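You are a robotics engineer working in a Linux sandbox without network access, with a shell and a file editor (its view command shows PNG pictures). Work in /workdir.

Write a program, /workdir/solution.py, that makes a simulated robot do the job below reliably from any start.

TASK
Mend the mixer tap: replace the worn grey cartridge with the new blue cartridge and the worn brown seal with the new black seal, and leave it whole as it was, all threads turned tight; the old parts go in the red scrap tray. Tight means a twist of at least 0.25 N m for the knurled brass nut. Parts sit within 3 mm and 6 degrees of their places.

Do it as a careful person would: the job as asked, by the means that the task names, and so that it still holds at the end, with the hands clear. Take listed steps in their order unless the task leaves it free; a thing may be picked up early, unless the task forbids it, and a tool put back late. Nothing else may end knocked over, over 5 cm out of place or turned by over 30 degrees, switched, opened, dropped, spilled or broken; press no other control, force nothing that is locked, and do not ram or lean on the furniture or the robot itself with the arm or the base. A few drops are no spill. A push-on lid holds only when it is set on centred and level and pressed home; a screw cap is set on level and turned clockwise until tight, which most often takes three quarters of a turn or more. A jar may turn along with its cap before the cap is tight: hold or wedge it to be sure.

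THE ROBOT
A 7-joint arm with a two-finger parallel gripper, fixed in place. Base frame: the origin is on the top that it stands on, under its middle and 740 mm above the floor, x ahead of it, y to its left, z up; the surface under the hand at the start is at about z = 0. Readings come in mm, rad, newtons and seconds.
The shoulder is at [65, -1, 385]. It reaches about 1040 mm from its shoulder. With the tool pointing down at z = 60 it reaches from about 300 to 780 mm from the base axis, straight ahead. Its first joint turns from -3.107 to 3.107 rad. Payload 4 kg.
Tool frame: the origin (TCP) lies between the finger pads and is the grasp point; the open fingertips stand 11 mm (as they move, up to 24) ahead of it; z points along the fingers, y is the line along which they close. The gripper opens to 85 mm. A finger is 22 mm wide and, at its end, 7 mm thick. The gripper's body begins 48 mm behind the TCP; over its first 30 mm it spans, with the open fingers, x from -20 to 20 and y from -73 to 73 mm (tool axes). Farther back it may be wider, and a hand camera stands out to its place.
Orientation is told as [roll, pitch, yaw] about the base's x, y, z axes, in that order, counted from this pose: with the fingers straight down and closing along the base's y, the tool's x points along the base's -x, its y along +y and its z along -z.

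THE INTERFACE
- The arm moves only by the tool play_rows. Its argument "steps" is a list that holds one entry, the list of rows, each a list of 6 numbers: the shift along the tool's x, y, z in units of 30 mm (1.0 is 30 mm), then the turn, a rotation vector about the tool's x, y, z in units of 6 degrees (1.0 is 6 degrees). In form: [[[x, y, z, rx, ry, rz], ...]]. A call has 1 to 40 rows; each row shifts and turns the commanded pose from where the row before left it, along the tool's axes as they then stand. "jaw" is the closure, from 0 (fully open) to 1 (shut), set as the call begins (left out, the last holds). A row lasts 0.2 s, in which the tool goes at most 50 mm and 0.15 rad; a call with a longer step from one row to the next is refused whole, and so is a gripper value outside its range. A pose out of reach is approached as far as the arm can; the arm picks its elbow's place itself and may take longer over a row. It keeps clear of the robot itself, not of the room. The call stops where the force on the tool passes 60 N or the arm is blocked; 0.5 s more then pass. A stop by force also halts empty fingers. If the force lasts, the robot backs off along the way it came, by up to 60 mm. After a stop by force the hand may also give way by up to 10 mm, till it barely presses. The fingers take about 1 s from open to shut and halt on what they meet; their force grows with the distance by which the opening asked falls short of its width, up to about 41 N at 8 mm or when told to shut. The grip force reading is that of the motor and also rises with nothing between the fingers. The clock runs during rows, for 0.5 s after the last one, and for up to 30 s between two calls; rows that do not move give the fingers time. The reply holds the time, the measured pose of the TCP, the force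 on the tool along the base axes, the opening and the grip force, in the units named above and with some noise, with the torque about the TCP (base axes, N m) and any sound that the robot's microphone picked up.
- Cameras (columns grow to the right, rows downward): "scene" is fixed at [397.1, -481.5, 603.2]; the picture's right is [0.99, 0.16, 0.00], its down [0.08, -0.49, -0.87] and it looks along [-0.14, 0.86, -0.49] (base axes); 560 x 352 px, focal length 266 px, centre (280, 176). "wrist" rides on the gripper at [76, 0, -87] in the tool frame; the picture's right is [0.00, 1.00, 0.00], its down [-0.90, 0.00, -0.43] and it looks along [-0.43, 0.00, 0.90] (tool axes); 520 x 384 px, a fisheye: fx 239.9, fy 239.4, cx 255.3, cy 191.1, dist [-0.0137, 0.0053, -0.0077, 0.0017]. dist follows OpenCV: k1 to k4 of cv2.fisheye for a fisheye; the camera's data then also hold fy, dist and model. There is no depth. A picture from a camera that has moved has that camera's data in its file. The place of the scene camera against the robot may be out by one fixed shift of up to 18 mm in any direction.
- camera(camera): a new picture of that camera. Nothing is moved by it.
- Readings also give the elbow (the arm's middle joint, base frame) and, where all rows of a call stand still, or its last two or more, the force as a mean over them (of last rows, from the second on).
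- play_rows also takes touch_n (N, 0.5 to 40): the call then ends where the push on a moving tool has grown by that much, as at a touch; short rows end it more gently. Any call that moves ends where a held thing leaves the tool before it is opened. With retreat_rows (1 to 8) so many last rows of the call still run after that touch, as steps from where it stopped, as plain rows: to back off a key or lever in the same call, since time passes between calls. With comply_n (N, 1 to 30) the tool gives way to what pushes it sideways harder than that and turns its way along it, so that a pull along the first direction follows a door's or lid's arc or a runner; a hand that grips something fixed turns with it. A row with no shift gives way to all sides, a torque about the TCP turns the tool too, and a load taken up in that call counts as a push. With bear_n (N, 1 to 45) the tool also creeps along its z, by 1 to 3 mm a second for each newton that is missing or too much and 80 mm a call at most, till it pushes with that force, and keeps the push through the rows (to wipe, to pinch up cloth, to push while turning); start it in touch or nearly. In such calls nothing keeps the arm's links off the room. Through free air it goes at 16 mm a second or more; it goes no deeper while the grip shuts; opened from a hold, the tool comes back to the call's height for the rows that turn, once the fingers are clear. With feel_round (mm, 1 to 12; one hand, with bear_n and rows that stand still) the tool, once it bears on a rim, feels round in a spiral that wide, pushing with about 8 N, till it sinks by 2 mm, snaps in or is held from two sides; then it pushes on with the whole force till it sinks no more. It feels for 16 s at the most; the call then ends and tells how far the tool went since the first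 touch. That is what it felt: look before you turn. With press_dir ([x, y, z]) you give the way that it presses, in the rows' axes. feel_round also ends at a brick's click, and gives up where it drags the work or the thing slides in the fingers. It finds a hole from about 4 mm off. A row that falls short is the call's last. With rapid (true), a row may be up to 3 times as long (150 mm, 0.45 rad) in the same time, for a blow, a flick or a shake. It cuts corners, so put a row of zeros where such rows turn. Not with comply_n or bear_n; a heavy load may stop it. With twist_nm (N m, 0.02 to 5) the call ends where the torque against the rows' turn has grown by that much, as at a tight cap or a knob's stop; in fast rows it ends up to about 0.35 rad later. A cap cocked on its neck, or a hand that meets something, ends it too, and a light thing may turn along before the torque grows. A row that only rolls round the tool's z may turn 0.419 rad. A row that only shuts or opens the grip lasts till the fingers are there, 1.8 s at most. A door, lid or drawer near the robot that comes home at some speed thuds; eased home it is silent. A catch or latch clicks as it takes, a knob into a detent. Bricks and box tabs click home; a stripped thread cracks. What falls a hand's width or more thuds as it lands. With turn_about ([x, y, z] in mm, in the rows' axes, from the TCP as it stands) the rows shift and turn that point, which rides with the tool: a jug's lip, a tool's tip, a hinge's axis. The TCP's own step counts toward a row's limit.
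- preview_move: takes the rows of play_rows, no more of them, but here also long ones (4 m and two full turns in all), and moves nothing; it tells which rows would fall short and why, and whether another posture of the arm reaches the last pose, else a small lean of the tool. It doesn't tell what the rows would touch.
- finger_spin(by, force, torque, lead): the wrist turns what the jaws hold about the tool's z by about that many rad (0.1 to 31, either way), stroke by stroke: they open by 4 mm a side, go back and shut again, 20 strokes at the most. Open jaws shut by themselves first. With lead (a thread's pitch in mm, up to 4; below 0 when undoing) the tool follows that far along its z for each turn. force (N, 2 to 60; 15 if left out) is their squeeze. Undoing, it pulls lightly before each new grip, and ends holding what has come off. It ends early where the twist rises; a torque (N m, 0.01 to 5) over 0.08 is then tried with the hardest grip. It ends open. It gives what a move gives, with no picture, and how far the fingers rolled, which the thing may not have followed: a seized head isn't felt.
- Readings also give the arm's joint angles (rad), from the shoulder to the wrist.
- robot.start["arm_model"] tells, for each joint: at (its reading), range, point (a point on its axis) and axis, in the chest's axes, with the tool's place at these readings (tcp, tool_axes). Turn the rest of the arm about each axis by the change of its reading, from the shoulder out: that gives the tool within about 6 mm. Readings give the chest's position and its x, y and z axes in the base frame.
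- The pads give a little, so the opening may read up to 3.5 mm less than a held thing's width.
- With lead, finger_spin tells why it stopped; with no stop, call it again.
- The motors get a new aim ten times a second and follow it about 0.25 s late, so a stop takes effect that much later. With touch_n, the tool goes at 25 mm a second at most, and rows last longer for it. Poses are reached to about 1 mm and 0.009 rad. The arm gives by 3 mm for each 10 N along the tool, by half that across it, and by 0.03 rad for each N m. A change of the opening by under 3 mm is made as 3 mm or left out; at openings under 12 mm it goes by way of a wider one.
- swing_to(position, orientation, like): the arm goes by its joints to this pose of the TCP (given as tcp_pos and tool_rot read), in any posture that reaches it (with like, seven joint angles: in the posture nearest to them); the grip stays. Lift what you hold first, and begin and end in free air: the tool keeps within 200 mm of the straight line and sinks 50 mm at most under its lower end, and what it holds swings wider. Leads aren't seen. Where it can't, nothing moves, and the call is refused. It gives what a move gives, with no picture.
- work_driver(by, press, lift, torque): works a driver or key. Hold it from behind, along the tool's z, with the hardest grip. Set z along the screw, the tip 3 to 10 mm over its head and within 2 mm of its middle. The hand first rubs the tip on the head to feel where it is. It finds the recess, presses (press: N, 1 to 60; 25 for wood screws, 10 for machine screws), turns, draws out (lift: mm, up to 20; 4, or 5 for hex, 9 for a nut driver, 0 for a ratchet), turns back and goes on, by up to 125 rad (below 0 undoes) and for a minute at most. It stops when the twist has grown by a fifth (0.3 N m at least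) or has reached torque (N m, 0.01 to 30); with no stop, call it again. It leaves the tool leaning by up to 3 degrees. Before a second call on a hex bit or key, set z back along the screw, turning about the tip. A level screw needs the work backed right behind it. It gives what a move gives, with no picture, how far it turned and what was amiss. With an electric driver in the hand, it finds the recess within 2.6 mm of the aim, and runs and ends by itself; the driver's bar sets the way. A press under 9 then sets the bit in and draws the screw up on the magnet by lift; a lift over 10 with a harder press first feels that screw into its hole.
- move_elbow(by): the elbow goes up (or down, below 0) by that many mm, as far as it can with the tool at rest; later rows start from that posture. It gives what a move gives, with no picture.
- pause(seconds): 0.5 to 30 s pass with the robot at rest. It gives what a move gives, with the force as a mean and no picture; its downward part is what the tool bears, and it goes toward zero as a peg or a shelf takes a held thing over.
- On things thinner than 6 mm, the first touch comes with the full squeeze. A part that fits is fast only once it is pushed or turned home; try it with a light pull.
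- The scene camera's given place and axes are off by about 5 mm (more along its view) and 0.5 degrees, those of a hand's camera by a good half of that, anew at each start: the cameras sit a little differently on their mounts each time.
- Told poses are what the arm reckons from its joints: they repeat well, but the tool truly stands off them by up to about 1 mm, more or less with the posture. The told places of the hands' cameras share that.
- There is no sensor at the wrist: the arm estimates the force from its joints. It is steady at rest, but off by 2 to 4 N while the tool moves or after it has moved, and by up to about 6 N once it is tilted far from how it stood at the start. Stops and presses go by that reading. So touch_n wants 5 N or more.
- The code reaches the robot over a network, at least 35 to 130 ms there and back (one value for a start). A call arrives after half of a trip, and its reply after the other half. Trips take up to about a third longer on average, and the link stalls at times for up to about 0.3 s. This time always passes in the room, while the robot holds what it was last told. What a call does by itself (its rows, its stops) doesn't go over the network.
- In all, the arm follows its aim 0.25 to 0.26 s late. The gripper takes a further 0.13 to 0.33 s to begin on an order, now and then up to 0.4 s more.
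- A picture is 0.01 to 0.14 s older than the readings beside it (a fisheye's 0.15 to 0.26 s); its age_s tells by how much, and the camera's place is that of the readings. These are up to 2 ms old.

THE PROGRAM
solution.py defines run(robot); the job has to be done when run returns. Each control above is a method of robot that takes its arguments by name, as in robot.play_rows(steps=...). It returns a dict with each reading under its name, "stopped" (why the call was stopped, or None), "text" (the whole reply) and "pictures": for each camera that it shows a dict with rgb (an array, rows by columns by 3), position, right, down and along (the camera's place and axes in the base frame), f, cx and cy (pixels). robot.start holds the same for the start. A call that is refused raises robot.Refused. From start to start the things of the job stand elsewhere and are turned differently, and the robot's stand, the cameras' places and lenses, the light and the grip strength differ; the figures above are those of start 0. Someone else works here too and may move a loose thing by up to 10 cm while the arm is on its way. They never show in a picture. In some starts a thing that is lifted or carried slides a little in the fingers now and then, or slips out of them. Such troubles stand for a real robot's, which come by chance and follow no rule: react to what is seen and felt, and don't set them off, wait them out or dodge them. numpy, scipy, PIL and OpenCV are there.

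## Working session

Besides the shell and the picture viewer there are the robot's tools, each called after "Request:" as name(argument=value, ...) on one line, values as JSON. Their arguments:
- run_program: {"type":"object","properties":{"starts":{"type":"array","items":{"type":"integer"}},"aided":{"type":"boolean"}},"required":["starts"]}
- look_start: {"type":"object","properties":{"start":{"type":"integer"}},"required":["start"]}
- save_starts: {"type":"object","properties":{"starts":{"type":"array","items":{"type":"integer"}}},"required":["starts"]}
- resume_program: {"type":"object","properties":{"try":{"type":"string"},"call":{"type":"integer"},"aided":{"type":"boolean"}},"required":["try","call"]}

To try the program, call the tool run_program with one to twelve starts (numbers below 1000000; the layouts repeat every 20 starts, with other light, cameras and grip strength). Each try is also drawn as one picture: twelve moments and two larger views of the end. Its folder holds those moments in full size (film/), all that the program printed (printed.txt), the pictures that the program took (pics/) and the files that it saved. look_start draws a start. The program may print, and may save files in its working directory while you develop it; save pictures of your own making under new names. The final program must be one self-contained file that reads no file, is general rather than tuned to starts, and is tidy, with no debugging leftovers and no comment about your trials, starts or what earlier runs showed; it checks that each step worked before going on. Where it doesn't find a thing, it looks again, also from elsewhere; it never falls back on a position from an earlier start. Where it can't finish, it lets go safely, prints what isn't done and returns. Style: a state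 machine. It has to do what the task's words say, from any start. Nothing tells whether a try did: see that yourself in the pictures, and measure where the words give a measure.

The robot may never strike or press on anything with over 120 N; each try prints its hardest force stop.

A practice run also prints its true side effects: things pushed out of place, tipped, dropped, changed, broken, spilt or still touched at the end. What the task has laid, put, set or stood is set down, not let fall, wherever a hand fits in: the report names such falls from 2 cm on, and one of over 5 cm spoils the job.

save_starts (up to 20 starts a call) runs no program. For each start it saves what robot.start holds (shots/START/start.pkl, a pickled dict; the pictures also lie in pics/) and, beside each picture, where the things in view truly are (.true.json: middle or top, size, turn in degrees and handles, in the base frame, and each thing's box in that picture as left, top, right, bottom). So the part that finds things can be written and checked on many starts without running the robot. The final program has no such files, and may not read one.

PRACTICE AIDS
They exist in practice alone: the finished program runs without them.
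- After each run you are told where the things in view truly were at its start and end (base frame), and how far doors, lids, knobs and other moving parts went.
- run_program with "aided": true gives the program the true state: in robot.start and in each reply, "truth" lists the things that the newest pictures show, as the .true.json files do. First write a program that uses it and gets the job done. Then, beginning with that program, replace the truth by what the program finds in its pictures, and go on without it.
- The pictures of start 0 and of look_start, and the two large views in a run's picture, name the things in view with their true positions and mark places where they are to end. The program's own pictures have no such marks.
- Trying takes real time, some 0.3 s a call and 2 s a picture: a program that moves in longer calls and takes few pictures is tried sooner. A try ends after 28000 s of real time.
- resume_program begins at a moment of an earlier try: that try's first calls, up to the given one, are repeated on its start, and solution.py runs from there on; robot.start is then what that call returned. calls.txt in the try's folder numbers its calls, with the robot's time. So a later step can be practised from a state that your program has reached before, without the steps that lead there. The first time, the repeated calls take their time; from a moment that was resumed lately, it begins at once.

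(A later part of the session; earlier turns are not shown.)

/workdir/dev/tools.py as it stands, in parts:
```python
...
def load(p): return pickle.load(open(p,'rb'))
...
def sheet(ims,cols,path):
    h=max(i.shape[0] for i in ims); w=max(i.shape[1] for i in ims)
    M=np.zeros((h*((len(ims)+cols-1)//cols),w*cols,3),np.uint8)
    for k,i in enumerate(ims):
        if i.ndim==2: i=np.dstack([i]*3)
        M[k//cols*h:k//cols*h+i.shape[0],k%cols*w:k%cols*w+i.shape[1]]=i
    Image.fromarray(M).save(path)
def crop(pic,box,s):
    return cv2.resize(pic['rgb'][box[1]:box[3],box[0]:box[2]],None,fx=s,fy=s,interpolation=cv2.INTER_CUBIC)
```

```bash
cd /workdir/runs; for d in 016_*; do echo "== $d $(wc -l < $d/log.txt)"; grep -E "LOST|lies|SLID|MOVED|QUIT|Error|Tz|seal" $d/log.txt | cut -c1-190; done
```

```text
== 016_start1 26
  SLID oldseal t 247.0 ([-0.1, 0.2, 9.4], 5, 0) ([-0.2, 0.2, 12.6], 4, 0) ([-1.1, 0.2, 12.2], 5, 0) w 15.6
 seal_on t 322.6 ([-0.0, 0.2, 21.4], 0, -10) ([0.2, 0.2, 21.3], 0, -10) ([0.4, -0.1, 21.5], 0, -10) w 20.0
   Tz 0.29 False
   Tz 0.6 False
== 016_start10 26
  SLID oldseal t 255.5 ([-1.2, -0.2, 9.9], 17, -1) ([-1.1, 0.1, 14.4], 17, -1) ([-0.9, 0.4, 14.5], 17, -1) w 16.3
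 seal_on t 338.3 ([-0.2, -0.3, 21.6], 0, -14) ([0.1, -0.2, 21.2], 0, -14) ([-0.2, -0.3, 21.8], 0, -14) w 20.7
   Tz 0.3 False
   Tz 0.38 False
== 016_start15 34
  LOST handle_move stopped in row 6: the held thing left the tool; the commanded pose is now the measured one at [ 135. -153.  164.] []
     lies [81. 53. 13.] tilt 0 yaw -99.0 [0.0, 25.0]
  SLID oldseal t 268.6 ([-0.3, 0.5, 9.3], 7, 0) ([-0.0, -0.0, 10.3], 20, -2) ([0.8, -0.3, 10.4], 20, -2) w 16.1
    put_on('new black seal', 'seal', 24.8, 33, 108, 10)
== 016_start2 27
  SLID oldseal t 252.1 ([1.1, -0.2, 8.5], 6, 0) ([1.8, 0.1, 10.2], 17, 0) ([1.7, 0.1, 10.5], 17, 0) w 16.3
 seal_on t 337.2 ([-0.4, 0.0, 21.4], 0, -1) ([0.2, 0.1, 20.7], 0, -1) ([0.0, 0.5, 21.0], 0, -1) w 16.1
  MOVED ring 1 [-74.  66.   0.] 5.0 0
   Tz 0.33 False
   Tz 0.39 False
== 016_start4 32
  SLID oldseal t 259.2 ([-0.6, 0.7, 8.6], 7, 0) ([-0.3, 0.3, 11.8], 9, 0) ([-1.1, 0.0, 12.5], 9, -1) w 16.0
    put_on('new black seal', 'seal', 24.8, 33, 108, 10)
== 016_start5 26
  SLID oldseal t 238.2 ([-1.1, -0.0, 9.8], 6, 0) ([-0.8, -0.6, 13.9], 9, -3) ([-1.0, 0.1, 14.1], 9, -3) w 16.5
 seal_on t 316.9 ([-1.5, 0.0, 21.1], 0, -38) ([-1.2, 0.0, 20.9], 0, -38) ([-1.5, -0.4, 20.4], 0, -38) w 16.5
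   Tz 0.02 False
   Tz 0.08 False
== 016_start6 3
  LOST handle_move stopped in row 6: the held thing left the tool; the commanded pose is now the measured one at [ 134. -153.  164.] ['heard: thud']
     lies [ 210. -166.   16.] tilt 90 yaw -127.0 [-12.0, 45.0]
QUIT
== 016_start9 26
  SLID oldseal t 268.4 ([0.7, 0.9, 13.1], 1, 0) ([0.7, 1.1, 15.7], 1, 0) ([0.5, 1.2, 15.9], 1, 0) w 15.7
 seal_on t 360.7 ([0.2, 0.1, 21.2], 0, -34) ([-0.2, 0.9, 21.0], 0, -34) ([-0.5, 0.6, 21.5], 0, -34) w 19.3
   Tz 0.01 False
   Tz 0.07 False
```

```bash
cd /workdir; ls; ls dev runs; cat dev/base.py; cat dev/tools.py
```

```text
dev
pics
runs
shots
solution.py
start0
dev:
aided1.py
aided2.py
base.py
e1.py
e10.py
e11.py
e2.py
e3.py
e4.py
e5.py
e6.py
e7.py
e8.py
e9.py
fr.py
tools.py

runs:
002_start3
003_start3
004_start3
005_start3
006_start3
007_start3
008_start3
009_start3
010_start3
011_start3
012_start3
013_start3
014_start0
014_start1
014_start2
014_start4
014_start5
014_start6
015_start0
016_start1
016_start10
016_start15
016_start2
016_start4
016_start5
016_start6
016_start9
import math, pickle, json
import numpy as np
import cv2
from scipy.spatial.transform import Rotation as Rot

R0 = np.diag([-1.0, 1.0, -1.0])
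def rpy2R(rpy): return Rot.from_euler('xyz', rpy).as_matrix() @ R0
def down(yaw): return rpy2R([0, 0, yaw])
def wrap(a): return (a + math.pi) % (2 * math.pi) - math.pi
def tip(w):
    y = 37.6 - (85 - w) / 2
    return 11 + (math.sqrt(57.1 ** 2 - y * y) - 43) * 13 / 14.1
def az(p): return math.atan2(p[1], p[0] - 60)

class Arm:
    def __init__(s, robot):
        s.r = robot; s.last = robot.start; s.truth = {}
        s.note(robot.start); s.cp = s.p
        q7 = s.last['joint angles'][6]
        y = s.last['tool_rot'][2]
        s.yaw = q7 - math.pi + az(s.p) + wrap(y - (q7 - math.pi + az(s.p)))
        s.tilt = np.array(s.last['tool_rot'][:2]) * (np.abs(s.last['tool_rot'][:2]).max() > 0.012)
    def sync(s):
        s.cp = s.p; s.yaw += wrap(s.last['tool_rot'][2] - s.yaw); s.tilt = np.array(s.last['tool_rot'][:2])
    def note(s, rep):
        if 'tcp_pos' in rep: s.last = rep
        for t in rep.get('truth') or []: s.truth[t['name']] = t
        return rep
    @property
    def p(s): return np.array(s.last['tcp_pos'], float)
    @property
    def R(s): return rpy2R(s.last['tool_rot'])
    @property
    def F(s): return np.array(s.last['ft_force'], float)
    def unwrap(s, p, yaw): return az(p) - math.pi + wrap(yaw - az(p) + math.pi)
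    def move(s, p, yaw=None, step=40.0, turn=0.14, hold=0, raw=False, tilt=(0, 0), **kw):
        p = np.asarray(p, float)
        yaw = s.yaw if yaw is None else yaw if raw else s.unwrap(p, yaw)
        a0, a1 = np.array([*s.tilt, s.yaw]), np.array([*tilt, yaw])
        p0 = s.cp
        n = max(1, math.ceil(max(np.linalg.norm(p - p0) / step, abs(yaw - s.yaw) / turn)))
        P = [p0 + (p - p0) * i / n for i in range(n + 1)]; Rs = [rpy2R(a0 + (a1 - a0) * i / n) for i in range(n + 1)]
        rows = [[*map(float, Rs[i].T @ (P[i + 1] - P[i]) / 30), *map(float, Rot.from_matrix(Rs[i].T @ Rs[i + 1]).as_rotvec() / math.radians(6))] for i in range(n)] + [[0.0] * 6] * hold
        while rows:
            rep = s.note(s.r.play_rows(steps=[rows[:40]], **kw)); rows = rows[40:]
            if rep['stopped']: break
        if rep['stopped']:
            if 'row\'s line' in rep['stopped'] and np.linalg.norm(p - p0) > 2:
                d = p - p0; t = (s.p - p0) @ d / (d @ d); s.cp = p0 + t * d; s.yaw = a0[2] + t * (yaw - a0[2])
            else:
                s.yaw = (s.yaw + yaw) / 2; s.sync()
        else:
            s.cp, s.yaw, s.tilt = p, yaw, np.array(tilt, float)
        return rep
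    def go(s, p, yaw=None, tol=0.6, tries=3, **kw):
        s.move(p, yaw, **kw)
        for k in range(tries):
            e = s.p - s.cp; ey = wrap(s.last['tool_rot'][2] - s.yaw)
            if np.abs(e).max() < tol and abs(ey) < 0.012: break
            p, y = s.cp.copy(), s.yaw
            s.cp = s.cp + e * 0.8; s.yaw += ey * 0.8
            s.move(p, y, raw=True)
    def swing(s, p, yaw):
        yaw = s.unwrap(p, yaw); q = list(s.last['joint angles'])
        like = [az(p), 0.7, 0.0, 1.6, 0.0, 0.85, yaw + math.pi - az(p)]
        s.note(s.r.swing_to(position=[float(v) for v in p], orientation=[0.0, 0.0, float(wrap(yaw))], like=[float(v) for v in like]))
        s.cp, s.yaw, s.tilt = np.array(p, float), yaw, np.zeros(2)
    def z(s, z, **kw): return s.move([s.cp[0], s.cp[1], z], **kw)
    def jaw(s, w, n=1):
        return s.note(s.r.play_rows(steps=[[[0.0] * 6] * n], jaw=float(np.clip(1 - w / 85.0, 0, 1))))
    def show(s, tag=''):
        l = s.last
        print(tag, 't', l['clock'], 'p', l['tcp_pos'], 'e', (s.p - s.cp).round(1), 'ey', round(wrap(l['tool_rot'][2] - s.yaw), 3), 'F', l['ft_force'], 'Tz', l['ft_torque'][2], 'w', l['width'], l['finger_force'], (l['stopped'] or '')[:45], l.get('sound', ''))
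    def extra(s):
        skip = ('clock', 'tcp_pos', 'tool_rot', 'ft_', 'width', 'finger_force', 'elbow', 'chest', 'mean force', 'joint')
        print('   |', ' | '.join(l for l in s.last['text'].split('\n') if not l.startswith(skip)))
    def snap(s, name, cam='wrist'):
        rep = s.note(s.r.camera(camera=cam))
        pic = rep['pictures'][cam]
        d = dict(pic); d['tcp'] = s.last['tcp_pos']; d['rot'] = s.last['tool_rot']; d['truth'] = rep.get('truth'); d['width'] = s.last['width']; d['q'] = s.last['joint angles']
        pickle.dump(d, open(f'{name}.pkl', 'wb'))
        return pic
    def tell(s, *names):
        for t in s.last.get('truth') or []:
            if any(k in t['name'] for k in names): print('   ', t['name'], t.get('centre'), t['size'], t['yaw'], t.get('tilt'), t.get('foot_top_z'))
import pickle, numpy as np, cv2, math, sys
from PIL import Image
def load(p): return pickle.load(open(p,'rb'))
def project(pic, P):
    P=np.asarray(P,float); d=P-pic['position']
    x,y,z=d@pic['right'],d@pic['down'],d@pic['along']
    if pic.get('model')=='fisheye':
        r=np.hypot(x,y); th=np.arctan2(r,z); k=pic['dist']; t2=th*th
        td=th*(1+t2*(k[0]+t2*(k[1]+t2*(k[2]+t2*k[3])))); s=td/np.maximum(r,1e-9)
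        return np.stack([pic['f']*x*s+pic['cx'],pic['fy']*y*s+pic['cy']],-1)
    return np.stack([pic['f']*x/z+pic['cx'],pic['f']*y/z+pic['cy']],-1)
def plane(pic,o,ex,ey,w,h,s):
    u,v=np.meshgrid((np.arange(int(w*s))+.5)/s-w/2,(np.arange(int(h*s))+.5)/s-h/2)
    P=np.asarray(o)+u[...,None]*np.asarray(ex)+v[...,None]*np.asarray(ey)
    q=project(pic,P).astype(np.float32)
    return cv2.remap(pic['rgb'],q[...,0],q[...,1],cv2.INTER_CUBIC)
def sheet(ims,cols,path):
    h=max(i.shape[0] for i in ims); w=max(i.shape[1] for i in ims)
    M=np.zeros((h*((len(ims)+cols-1)//cols),w*cols,3),np.uint8)
    for k,i in enumerate(ims):
        if i.ndim==2: i=np.dstack([i]*3)
        M[k//cols*h:k//cols*h+i.shape[0],k%cols*w:k%cols*w+i.shape[1]]=i
    Image.fromarray(M).save(path)
def crop(pic,box,s):
    return cv2.resize(pic['rgb'][box[1]:box[3],box[0]:box[2]],None,fx=s,fy=s,interpolation=cv2.INTER_CUBIC)
```

```bash
cd /workdir; cat dev/aided2.py; for s in 4 15; do echo == $s; tail -n 12 runs/016_start$s/printed.txt; done
```

```text
class Quit(Exception): pass
def run(robot):
    import builtins, traceback
    f = open('log.txt', 'w')
    def pr(*x): builtins.print(*x, file=f, flush=True)
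    try: job(robot, pr)
    except Quit: pr('QUIT')
    except Exception: pr(traceback.format_exc()); builtins.print('crash')
def job(robot, print):
    a = Arm(robot); T = a.truth
    S = T['chrome shroud']; c = np.array(S['centre']) * [1, 1, 0]; ty = math.radians(S['yaw']); Y = ty + math.pi / 2
    ex = np.array([math.cos(ty), math.sin(ty), 0]); ey = np.array([-math.sin(ty), math.cos(ty), 0]); ez = np.array([0, 0, 1.])
    at = lambda x, y, z: c + x * ex + y * ey + z * ez
    used = set()
    def snap(n, name=None):
        while n in used: n += 'x'
        used.add(n); a.snap(n)
        if name:
            t = [t for t in a.last['truth'] if t['name'] == name]
            return t[0] if t else None
    def rel(t):
        if t is None: return None
        return (a.R.T @ (np.array(t['centre']) - a.p)).round(1).tolist(), t['tilt'], round(math.degrees(wrap(math.radians(t['yaw']) + math.pi / 2 - a.last['tool_rot'][2])))
    def lost(name, tag):
        if a.last['stopped'] and 'left the tool' in a.last['stopped'] or a.last['width'] < 5:
            print('  LOST', tag, a.last['stopped'], 'at', ((a.p - c) @ np.array([ex, ey, ez]).T).round(), [l for l in a.last['text'].split('\n') if 'sound' in l or 'heard' in l])
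            a.jaw(85); a.z(220); robot.pause(seconds=2); a.snap(tag + '_lostS', 'scene'); snap(tag + '_lost'); t = T[name]
            print('     lies', ((np.array(t['centre']) - c) @ np.array([ex, ey, ez]).T).round(), 'tilt', t['tilt'], 'yaw', t['yaw'] - S['yaw'], t['foot_top_z'])
            if t['tilt'] > 8 or t['foot_top_z'][0] > 5 or t['foot_top_z'][0] < -5: raise Quit
            return True
    def carry(name, tag, xy, zs, high):
        r0 = rel(snap(tag + '_grip', name))
        a.z(high, step=10)
        if lost(name, tag + '_lift'): return False
        r1 = rel(snap(tag + '_up', name))
        a.move([xy[0], xy[1], high], Y)
        if lost(name, tag + '_move'): return False
        a.move([xy[0], xy[1], zs], Y)
        if lost(name, tag + '_lower'): return False
        a.go([xy[0], xy[1], zs], Y); r2 = rel(snap(tag + '_over', name))
        if lost(name, tag + '_hold'): return False
        big = r0 and r2 and (np.abs(np.array(r0[0]) - r2[0]).max() > 2 or abs(r0[1] - r2[1]) > 2)
        print('  SLID' if big else '', tag, 't', a.last['clock'], r0, r1, r2, 'w', a.last['width'])
        return True
    def pick(name, tag, z, w, own):
        t = T[name]; P = np.array(t['centre']) * [1, 1, 0]
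        a.z(185); a.move(P + [0, 0, 185], Y); a.swing(a.cp, Y); a.jaw(w + 20)
        for k in range(3):
            t = snap(f'{tag}_look{k}', name) or t; Q = np.array(t['centre']) * [1, 1, 0]; yaw = math.radians(t['yaw']) + math.pi / 2 if own else Y
            moved = np.linalg.norm(Q - P) > 3
            if moved or t['tilt']: print('  MOVED', tag, k, (Q - P).round(), t['yaw'] - S['yaw'], t['tilt'])
            P = Q.copy()
            if 'handle' in tag: Q = Q + 31.3 * np.array([math.cos(yaw), math.sin(yaw), 0])
            if k and not moved: break
            a.move(Q + [0, 0, a.cp[2]], yaw); a.go(Q + [0, 0, 105 if 'cart' in tag else t['foot_top_z'][1] + 50], yaw)
        z += t['foot_top_z'][0]
        a.move(Q + [0, 0, z + 4]); a.go(Q + [0, 0, z]); a.jaw(0 if tag != 'seal' or S['yaw'] % 2 else 19, 2)
    def take_off(name, tag, z, w, spot, foot, high):
        a.jaw(w + 20); a.move(at(0, 0, 185), Y); a.swing(a.cp, Y); a.go(at(0, 0, 150 if tag != 'handle' else 170), Y); snap(tag + '_tap'); a.z(z); a.go(at(0, 0, z)); a.jaw(0)
        if tag == 'nut':
            y0 = a.yaw; sg = 1 if y0 + math.pi - az(c) < 0 else 0; lo = y0 - math.pi * (1 - sg)
            for i in range(9):
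                if i or not sg: a.jaw(60); a.move(at(0, 0, z), lo, raw=True, turn=0.41); a.go(at(0, 0, z), lo, raw=True, tries=1); a.jaw(0)
                z += 0.75 * (i < 8); a.move(at(0, 0, z), lo + math.pi, raw=True, turn=0.3)
            a.move(at(0, 0, z + 8), lo + math.pi, raw=True, step=3); a.move(at(0, 0, z + 12), y0, raw=True, turn=0.3)
        if tag == 'oldseal':
            a.z(130, step=4); a.jaw(42); a.z(118); a.go(at(0, 0, 118)); a.jaw(0)
        while not carry(name, tag, spot, foot + 20, high): pick(name, tag, foot - 4 * ('old' in tag), w, 'handle' in tag)
        a.z(foot - 10, touch_n=7, step=2); a.z(a.p[2] + 0.3); a.jaw(w + 20); a.z(90 if w > 24 else 110); t = snap(tag + '_parked', name); a.z(185)
    def put_on(name, tag, z, w, seat, push, own=False):
        pick(name, tag, z, w, own)
        while not carry(name, tag + '_on', c, {'cart': 148, 'seal': 156, 'ring': 156, 'nut': 160, 'shroud': 160, 'handle': 158}[tag], 170): pick(name, tag, z, w, own)
        a.z(seat - push, step=3, hold=2); print('   seated', round(a.p[2] - seat, 1), a.last['ft_force'], a.last['width'], a.last['stopped'] or '')
        if a.p[2] - seat > 6: snap(tag + '_stuck'); raise Quit
        a.z(a.p[2] - 0.5)
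        if tag == 'nut':
            y0 = a.yaw; z = 105; lo = y0 if y0 + math.pi - az(c) < 0 else y0 - math.pi
            for i in range(9):
                a.jaw(60); a.move(at(0, 0, z), lo + math.pi, raw=True, turn=0.41); a.go(at(0, 0, z), lo + math.pi, raw=True, tries=1); a.jaw(0)
                z -= .75 * (i < 8); a.move(at(0, 0, z - 0.5), lo + (0 if i < 8 else math.pi - 0.3), raw=True, turn=0.3 if i < 8 else 0.03)
                if i > 6: print('   Tz', a.last['ft_torque'][2], 'crack' in a.last['text'])
            a.jaw(65); a.go(at(0, 0, z), y0, raw=True, turn=0.4)
        a.jaw(w + 20); a.z(150 if tag != 'handle' else 175); t = snap(tag + '_done', name); print('   done', t and ((np.array(t['centre']) - c).tolist(), t['yaw'] - S['yaw'], t['tilt'])); a.z(185)
    a.z(max(a.p[2], 340)); a.move(at(0, -60, 340), Y); a.swing(a.cp, Y); snap('over0'); a.snap('scene0', 'scene')
    k = 0
    for z, yaws in ((260, (0, 2)), (165, (2, 3, 1, 0))):
        a.move(at(0, 0, z)); 
        for j in yaws:
            y = Y + j * math.pi / 2; tw = a.unwrap(a.cp, y) + math.pi - az(a.cp)
            if abs(tw) > 2.8: y -= math.copysign(abs(tw) - 2.8, tw)
            a.swing(at(0, 0, z), y); snap(f'cal{k}'); k += 1
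    far = 1 if (c @ ex) > 0 else 0
    take_off('mixer handle', 'handle', 131, 42, at(150 if far else 120, -170, 0), 25, 165)
    take_off('chrome shroud', 'shroud', 97, 51, at(60 if far else 30, -180, 0), 29, 165)
    take_off('knurled brass nut', 'nut', 99, 45, at(-25 if far else -60, -190, 0), 30, 165)
    take_off('pressure ring', 'ring', 116, 35, at(50, -270, 0), 25, 160)
    take_off('worn brown seal', 'oldseal', 108, 33, at(165, -20, 0), 29, 160)
    take_off('worn grey cartridge', 'oldcart', 112, 23, at(215, -20, 0), 63, 155)
    a.move(at(0, 0, 185)); a.z(140); snap('empty'); a.z(185)
    put_on('new blue cartridge', 'cart', 59, 23, 112, 8, True)
    put_on('new black seal', 'seal', 24.8, 33, 108, 10)
    put_on('pressure ring', 'ring', 25, 35, 116, 5)
    put_on('knurled brass nut', 'nut', 30, 45, 105, 4)
    put_on('chrome shroud', 'shroud', 29, 51, 97, 8)
    put_on('mixer handle', 'handle', 26, 42, 132, 7, True)
    a.z(280); snap('end')
== 4
crash
== 15
crash
```

```bash
cd /workdir; for s in 4 15 5 9; do echo == $s; cat runs/016_start$s/log.txt | cut -c1-260 | tail -n 32; done
```

```text
== 4
 handle t 63.4 ([31.0, 0.9, 12.3], 2, 0) ([31.0, 0.0, 12.2], 2, 0) ([31.4, 0.3, 12.6], 2, 0) w 42.2
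 shroud t 87.2 ([-0.4, 0.4, 9.5], 0, 0) ([-0.5, 0.6, 9.8], 0, 0) ([-0.5, 1.1, 9.8], 0, 0) w 50.9
 nut t 204.0 ([-0.4, 0.3, 15.2], 0, -180) ([-1.4, 0.2, 14.5], 0, -180) ([-0.8, 0.3, 14.5], 0, -179) w 44.8
 ring t 227.7 ([0.2, -0.1, 22.1], 0, 0) ([-0.4, 0.1, 22.1], 0, 0) ([0.2, -0.1, 21.5], 0, 0) w 35.0
  SLID oldseal t 259.2 ([-0.6, 0.7, 8.6], 7, 0) ([-0.3, 0.3, 11.8], 9, 0) ([-1.1, 0.0, 12.5], 9, -1) w 16.0
 oldcart t 281.9 ([-0.0, 0.1, 22.6], 1, -1) ([-0.2, 0.3, 22.6], 1, -1) ([0.6, 0.8, 22.3], 1, -1) w 22.0
 cart_on t 312.8 ([1.0, 0.2, 23.4], 0, 0) ([1.3, 0.3, 23.0], 0, 0) ([0.6, 1.1, 23.4], 0, 0) w 22.0
   seated 0.5 [-4.4, -2.2, 17.2] 22.0 
   done ([0.0, 0.0, 89.0], 0.0, 0)
Traceback (most recent call last):
  File "solution.py", line 91, in run
    try: job(robot, pr)
         ~~~^^^^^^^^^^^
  File "solution.py", line 186, in job
    put_on('new black seal', 'seal', 24.8, 33, 108, 10)
    ~~~~~~^^^^^^^^^^^^^^^^^^^^^^^^^^^^^^^^^^^^^^^^^^^^^
  File "solution.py", line 156, in put_on
    pick(name, tag, z, w, own)
    ~~~~^^^^^^^^^^^^^^^^^^^^^^
  File "solution.py", line 132, in pick
    a.z(185); a.move(P + [0, 0, 185], Y); a.swing(a.cp, Y); a.jaw(w + 20)
                                          ~~~~~~~^^^^^^^^^
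  File "solution.py", line 66, in swing
    s.note(s.r.swing_to(position=[float(v) for v in p], orientation=[0.0, 0.0, float(wrap(yaw))], like=[float(v) for v in like]))
           ~~~~~~~~~~~~^^^^^^^^^^^^^^^^^^^^^^^^^^^^^^^^^^^^^^^^^^^^^^^^^^^^^^^^^^^^^^^^^^^^^^^^^^^^^^^^^^^^^^^^^^^^^^^^^^^^^^^^^
Refused: it found no way there; nothing moved

== 15
 handle t 84.5 ([31.3, -0.1, 12.2], 0, -1) ([30.6, -0.6, 12.7], 0, -1) ([32.1, 1.1, 11.9], 0, 0) w 42.0
 shroud t 107.0 ([-0.1, 0.0, 10.3], 0, 0) ([0.1, -0.1, 10.3], 0, 0) ([0.3, -0.0, 9.9], 0, 0) w 50.9
 nut t 217.9 ([-0.2, 0.2, 14.6], 0, 3) ([-0.6, 0.3, 14.5], 0, 3) ([0.2, 0.1, 15.0], 0, 3) w 44.9
 ring t 240.0 ([-0.3, 0.1, 21.2], 0, 1) ([0.1, -0.6, 21.3], 0, 1) ([0.5, 0.5, 21.2], 0, 1) w 34.8
  SLID oldseal t 268.6 ([-0.3, 0.5, 9.3], 7, 0) ([-0.0, -0.0, 10.3], 20, -2) ([0.8, -0.3, 10.4], 20, -2) w 16.1
 oldcart t 289.1 ([-0.2, 0.2, 20.8], 2, 0) ([-0.3, -0.1, 21.2], 1, 0) ([-0.2, -0.0, 21.2], 0, -6) w 21.6
 cart_on t 317.9 ([-0.3, -0.2, 23.1], 0, 0) ([0.0, -0.5, 23.0], 0, 0) ([0.1, -0.3, 23.6], 0, 0) w 22.1
   seated 0.0 [-1.0, 2.5, 18.4] 22.1 
   done ([0.0, 0.0, 89.0], 0.0, 0)
Traceback (most recent call last):
  File "solution.py", line 91, in run
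    try: job(robot, pr)
         ~~~^^^^^^^^^^^
  File "solution.py", line 186, in job
    put_on('new black seal', 'seal', 24.8, 33, 108, 10)
    ~~~~~~^^^^^^^^^^^^^^^^^^^^^^^^^^^^^^^^^^^^^^^^^^^^^
  File "solution.py", line 156, in put_on
    pick(name, tag, z, w, own)
    ~~~~^^^^^^^^^^^^^^^^^^^^^^
  File "solution.py", line 132, in pick
    a.z(185); a.move(P + [0, 0, 185], Y); a.swing(a.cp, Y); a.jaw(w + 20)
                                          ~~~~~~~^^^^^^^^^
  File "solution.py", line 66, in swing
    s.note(s.r.swing_to(position=[float(v) for v in p], orientation=[0.0, 0.0, float(wrap(yaw))], like=[float(v) for v in like]))
           ~~~~~~~~~~~~^^^^^^^^^^^^^^^^^^^^^^^^^^^^^^^^^^^^^^^^^^^^^^^^^^^^^^^^^^^^^^^^^^^^^^^^^^^^^^^^^^^^^^^^^^^^^^^^^^^^^^^^^
Refused: it found no way there; nothing moved

== 5
 handle t 57.6 ([31.3, -0.4, 11.7], 2, 0) ([31.1, -0.2, 12.2], 2, 0) ([31.7, 0.2, 11.8], 2, 0) w 42.0
 shroud t 78.8 ([-0.4, -0.1, 10.4], 0, 0) ([-0.5, -0.4, 10.1], 0, 0) ([-0.4, -0.0, 10.8], 0, 0) w 50.8
 nut t 188.2 ([0.5, 0.1, 14.3], 0, 0) ([0.3, -0.0, 14.1], 0, 0) ([0.7, -0.8, 13.5], 0, 0) w 44.8
 ring t 210.9 ([-0.5, -0.5, 21.9], 0, 0) ([-0.7, 0.2, 20.8], 0, 0) ([-1.0, -0.6, 21.8], 0, 0) w 34.8
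  SLID oldseal t 238.2 ([-1.1, -0.0, 9.8], 6, 0) ([-0.8, -0.6, 13.9], 9, -3) ([-1.0, 0.1, 14.1], 9, -3) w 16.5
 oldcart t 259.2 ([-0.4, 0.3, 23.5], 1, 0) ([-0.8, -0.1, 22.9], 1, 0) ([-1.1, -0.2, 22.5], 1, 0) w 22.0
 cart_on t 288.8 ([-0.5, -0.3, 23.2], 0, -1) ([-0.6, -0.4, 23.1], 0, -1) ([-0.4, -0.2, 22.9], 0, -1) w 22.0
   seated 0.0 [-3.9, -3.2, 14.7] 22.0 
   done ([0.0, 0.0, 89.0], -1.0, 0)
 seal_on t 316.9 ([-1.5, 0.0, 21.1], 0, -38) ([-1.2, 0.0, 20.9], 0, -38) ([-1.5, -0.4, 20.4], 0, -38) w 16.5
   seated 3.6 [-9.0, -3.8, 26.6] 31.5 
   done ([0.0, 1.0, 105.0], -43.0, 16)
 ring_on t 347.8 ([-0.0, -0.3, 21.3], 0, 0) ([0.4, -0.3, 21.6], 0, 0) ([-0.2, 0.1, 22.1], 0, 0) w 34.8
   seated 5.3 [-4.8, -1.6, 18.2] 34.8 
   done ([0.0, 0.0, 111.0], 1.0, 9)
 nut_on t 377.2 ([-0.2, 0.0, 14.1], 0, 0) ([-0.4, -0.3, 13.8], 0, 0) ([-0.5, -0.6, 14.3], 0, 0) w 44.8
   seated 4.5 [-3.1, -3.0, 17.1] 44.8 
   Tz 0.02 False
   Tz 0.08 False
   done ([0.0, 0.0, 88.0], -16.0, 0)
 shroud_on t 500.8 ([0.3, -0.0, 10.0], 0, 0) ([-0.1, 0.1, 9.9], 0, 0) ([-0.5, 0.1, 9.9], 0, 0) w 50.8
   seated -1.9 [-3.8, -2.6, 15.7] 50.8 
   done ([0.0, 0.0, 89.0], 0.0, 0)
 handle_on t 531.1 ([31.4, -0.2, 13.4], 0, 0) ([31.8, 0.0, 13.9], 0, 0) ([31.3, -0.3, 14.3], 0, 0) w 42.0
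   seated 1.6 [-5.0, -2.7, 16.0] 42.0 
   done ([4.0, -31.0, 120.0], 0.0, 0)
== 9
 handle t 60.0 ([31.3, 0.3, 12.2], 1, 0) ([31.6, 0.6, 12.4], 2, 0) ([31.1, 0.7, 12.1], 2, 0) w 41.9
 shroud t 86.0 ([0.9, 0.4, 10.5], 0, 1) ([0.1, 0.2, 10.2], 0, 1) ([0.3, 0.5, 10.4], 0, 0) w 50.8
 nut t 205.6 ([0.7, -0.2, 13.8], 0, 0) ([0.2, -0.0, 13.7], 0, 0) ([-0.1, 0.6, 14.4], 0, -1) w 44.8
 ring t 236.0 ([-0.2, 0.1, 20.9], 0, 0) ([-0.1, 0.9, 21.2], 0, 0) ([-0.5, 1.3, 21.9], 0, 0) w 34.7
  SLID oldseal t 268.4 ([0.7, 0.9, 13.1], 1, 0) ([0.7, 1.1, 15.7], 1, 0) ([0.5, 1.2, 15.9], 1, 0) w 15.7
 oldcart t 296.1 ([0.5, 0.9, 22.5], 2, 1) ([0.5, 0.3, 21.9], 2, 1) ([0.4, 0.8, 21.9], 2, 1) w 22.0
 cart_on t 334.0 ([0.2, 0.4, 23.0], 0, 0) ([0.0, -0.3, 23.0], 0, 0) ([0.0, 0.4, 23.5], 0, 0) w 22.0
   seated 0.3 [-1.7, -4.2, 15.2] 22.0 
   done ([0.0, 0.0, 89.0], 0.0, 0)
 seal_on t 360.7 ([0.2, 0.1, 21.2], 0, -34) ([-0.2, 0.9, 21.0], 0, -34) ([-0.5, 0.6, 21.5], 0, -34) w 19.3
   seated -0.1 [-1.1, -4.3, 16.8] 32.8 
   done ([0.0, 0.0, 87.0], -33.0, 0)
 ring_on t 391.5 ([-0.3, 0.9, 20.8], 0, 1) ([0.4, 0.4, 21.2], 0, 1) ([0.0, 0.2, 21.5], 0, 1) w 34.7
   seated -0.4 [-1.2, -1.5, 8.4] 34.7 
   done ([1.0, -1.0, 95.0], 1.0, 0)
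 nut_on t 417.5 ([-0.5, 1.1, 13.9], 0, -1) ([-0.4, 0.4, 13.7], 0, -1) ([-0.3, -0.1, 13.9], 0, -1) w 44.8
   seated 5.9 [-4.0, -4.4, 17.4] 44.5 
   Tz 0.01 False
   Tz 0.07 False
   done ([0.0, 0.0, 86.0], -30.0, 0)
 shroud_on t 550.8 ([-0.6, 0.8, 10.4], 0, 0) ([-0.5, 0.4, 10.7], 0, 0) ([-0.1, 1.1, 10.1], 0, 0) w 50.8
   seated 0.2 [0.0, -3.3, 16.9] 50.8 
   done ([0.0, 0.0, 87.0], 0.0, 0)
 handle_on t 582.3 ([31.8, 0.1, 13.2], 0, 1) ([31.6, 0.5, 13.9], 0, 1) ([31.7, 0.2, 12.7], 0, 1) w 41.9
   seated 0.5 [-1.6, -2.0, 13.1] 41.9 
   done ([21.0, -24.0, 119.0], 0.0, 2)
```

```bash
cd /workdir/dev; cat > v1.py <<'E'
from tools import *
import sys
d=sys.argv[1]; names=sys.argv[2].split(','); cols=int(sys.argv[3]) if len(sys.argv)>3 else 3
sheet([load(f'../runs/{d}/{n}.pkl')['rgb'] for n in names],cols,'/tmp/a.png')
E
python v1.py 016_start9 over0,cal0,cal1,cal2,cal3,cal5,shroud_look0,nut_look0,cart_look0
```

```text
(no output)
```

View /tmp/a.png

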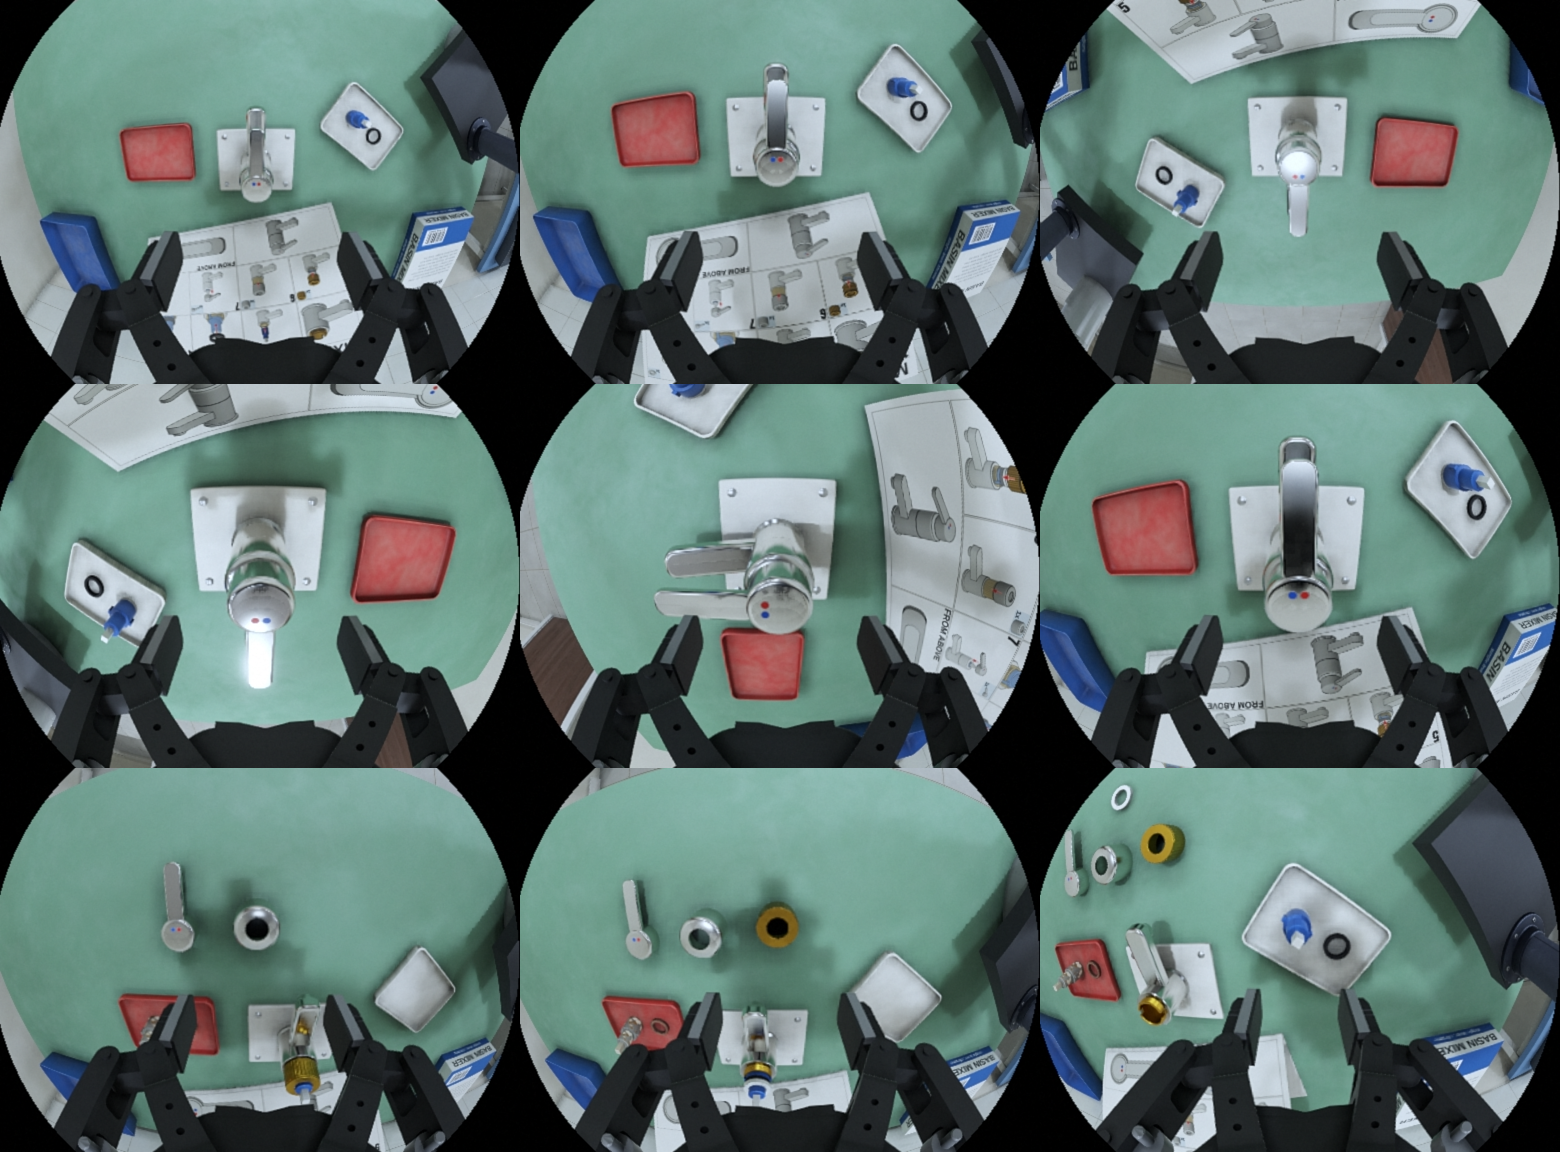

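```bash
cd /workdir/dev; cat > v2.py <<'E'
from tools import *
import sys
box=eval(sys.argv[1]); s=float(sys.argv[2]); cols=int(sys.argv[3])
ims=[]
for a in sys.argv[4:]:
    d,names=a.split(':')
    for n in names.split(','): ims.append(crop(load(f'../runs/{d}/{n}.pkl'),box,s))
sheet(ims,cols,'/tmp/a.png')
E
python v2.py "(155,100,355,300)" 1.6 5 016_start9:handle_grip,handle_over,shroud_over,nut_over,ring_over,oldseal_over,oldcart_over,cart_on_over,seal_on_over,ring_on_over,nut_on_over,shroud_on_over,handle_on_over,seal_done,ring_done,nut_done,shroud_done,handle_done,cart_done,empty
```

```text
(no output)
```

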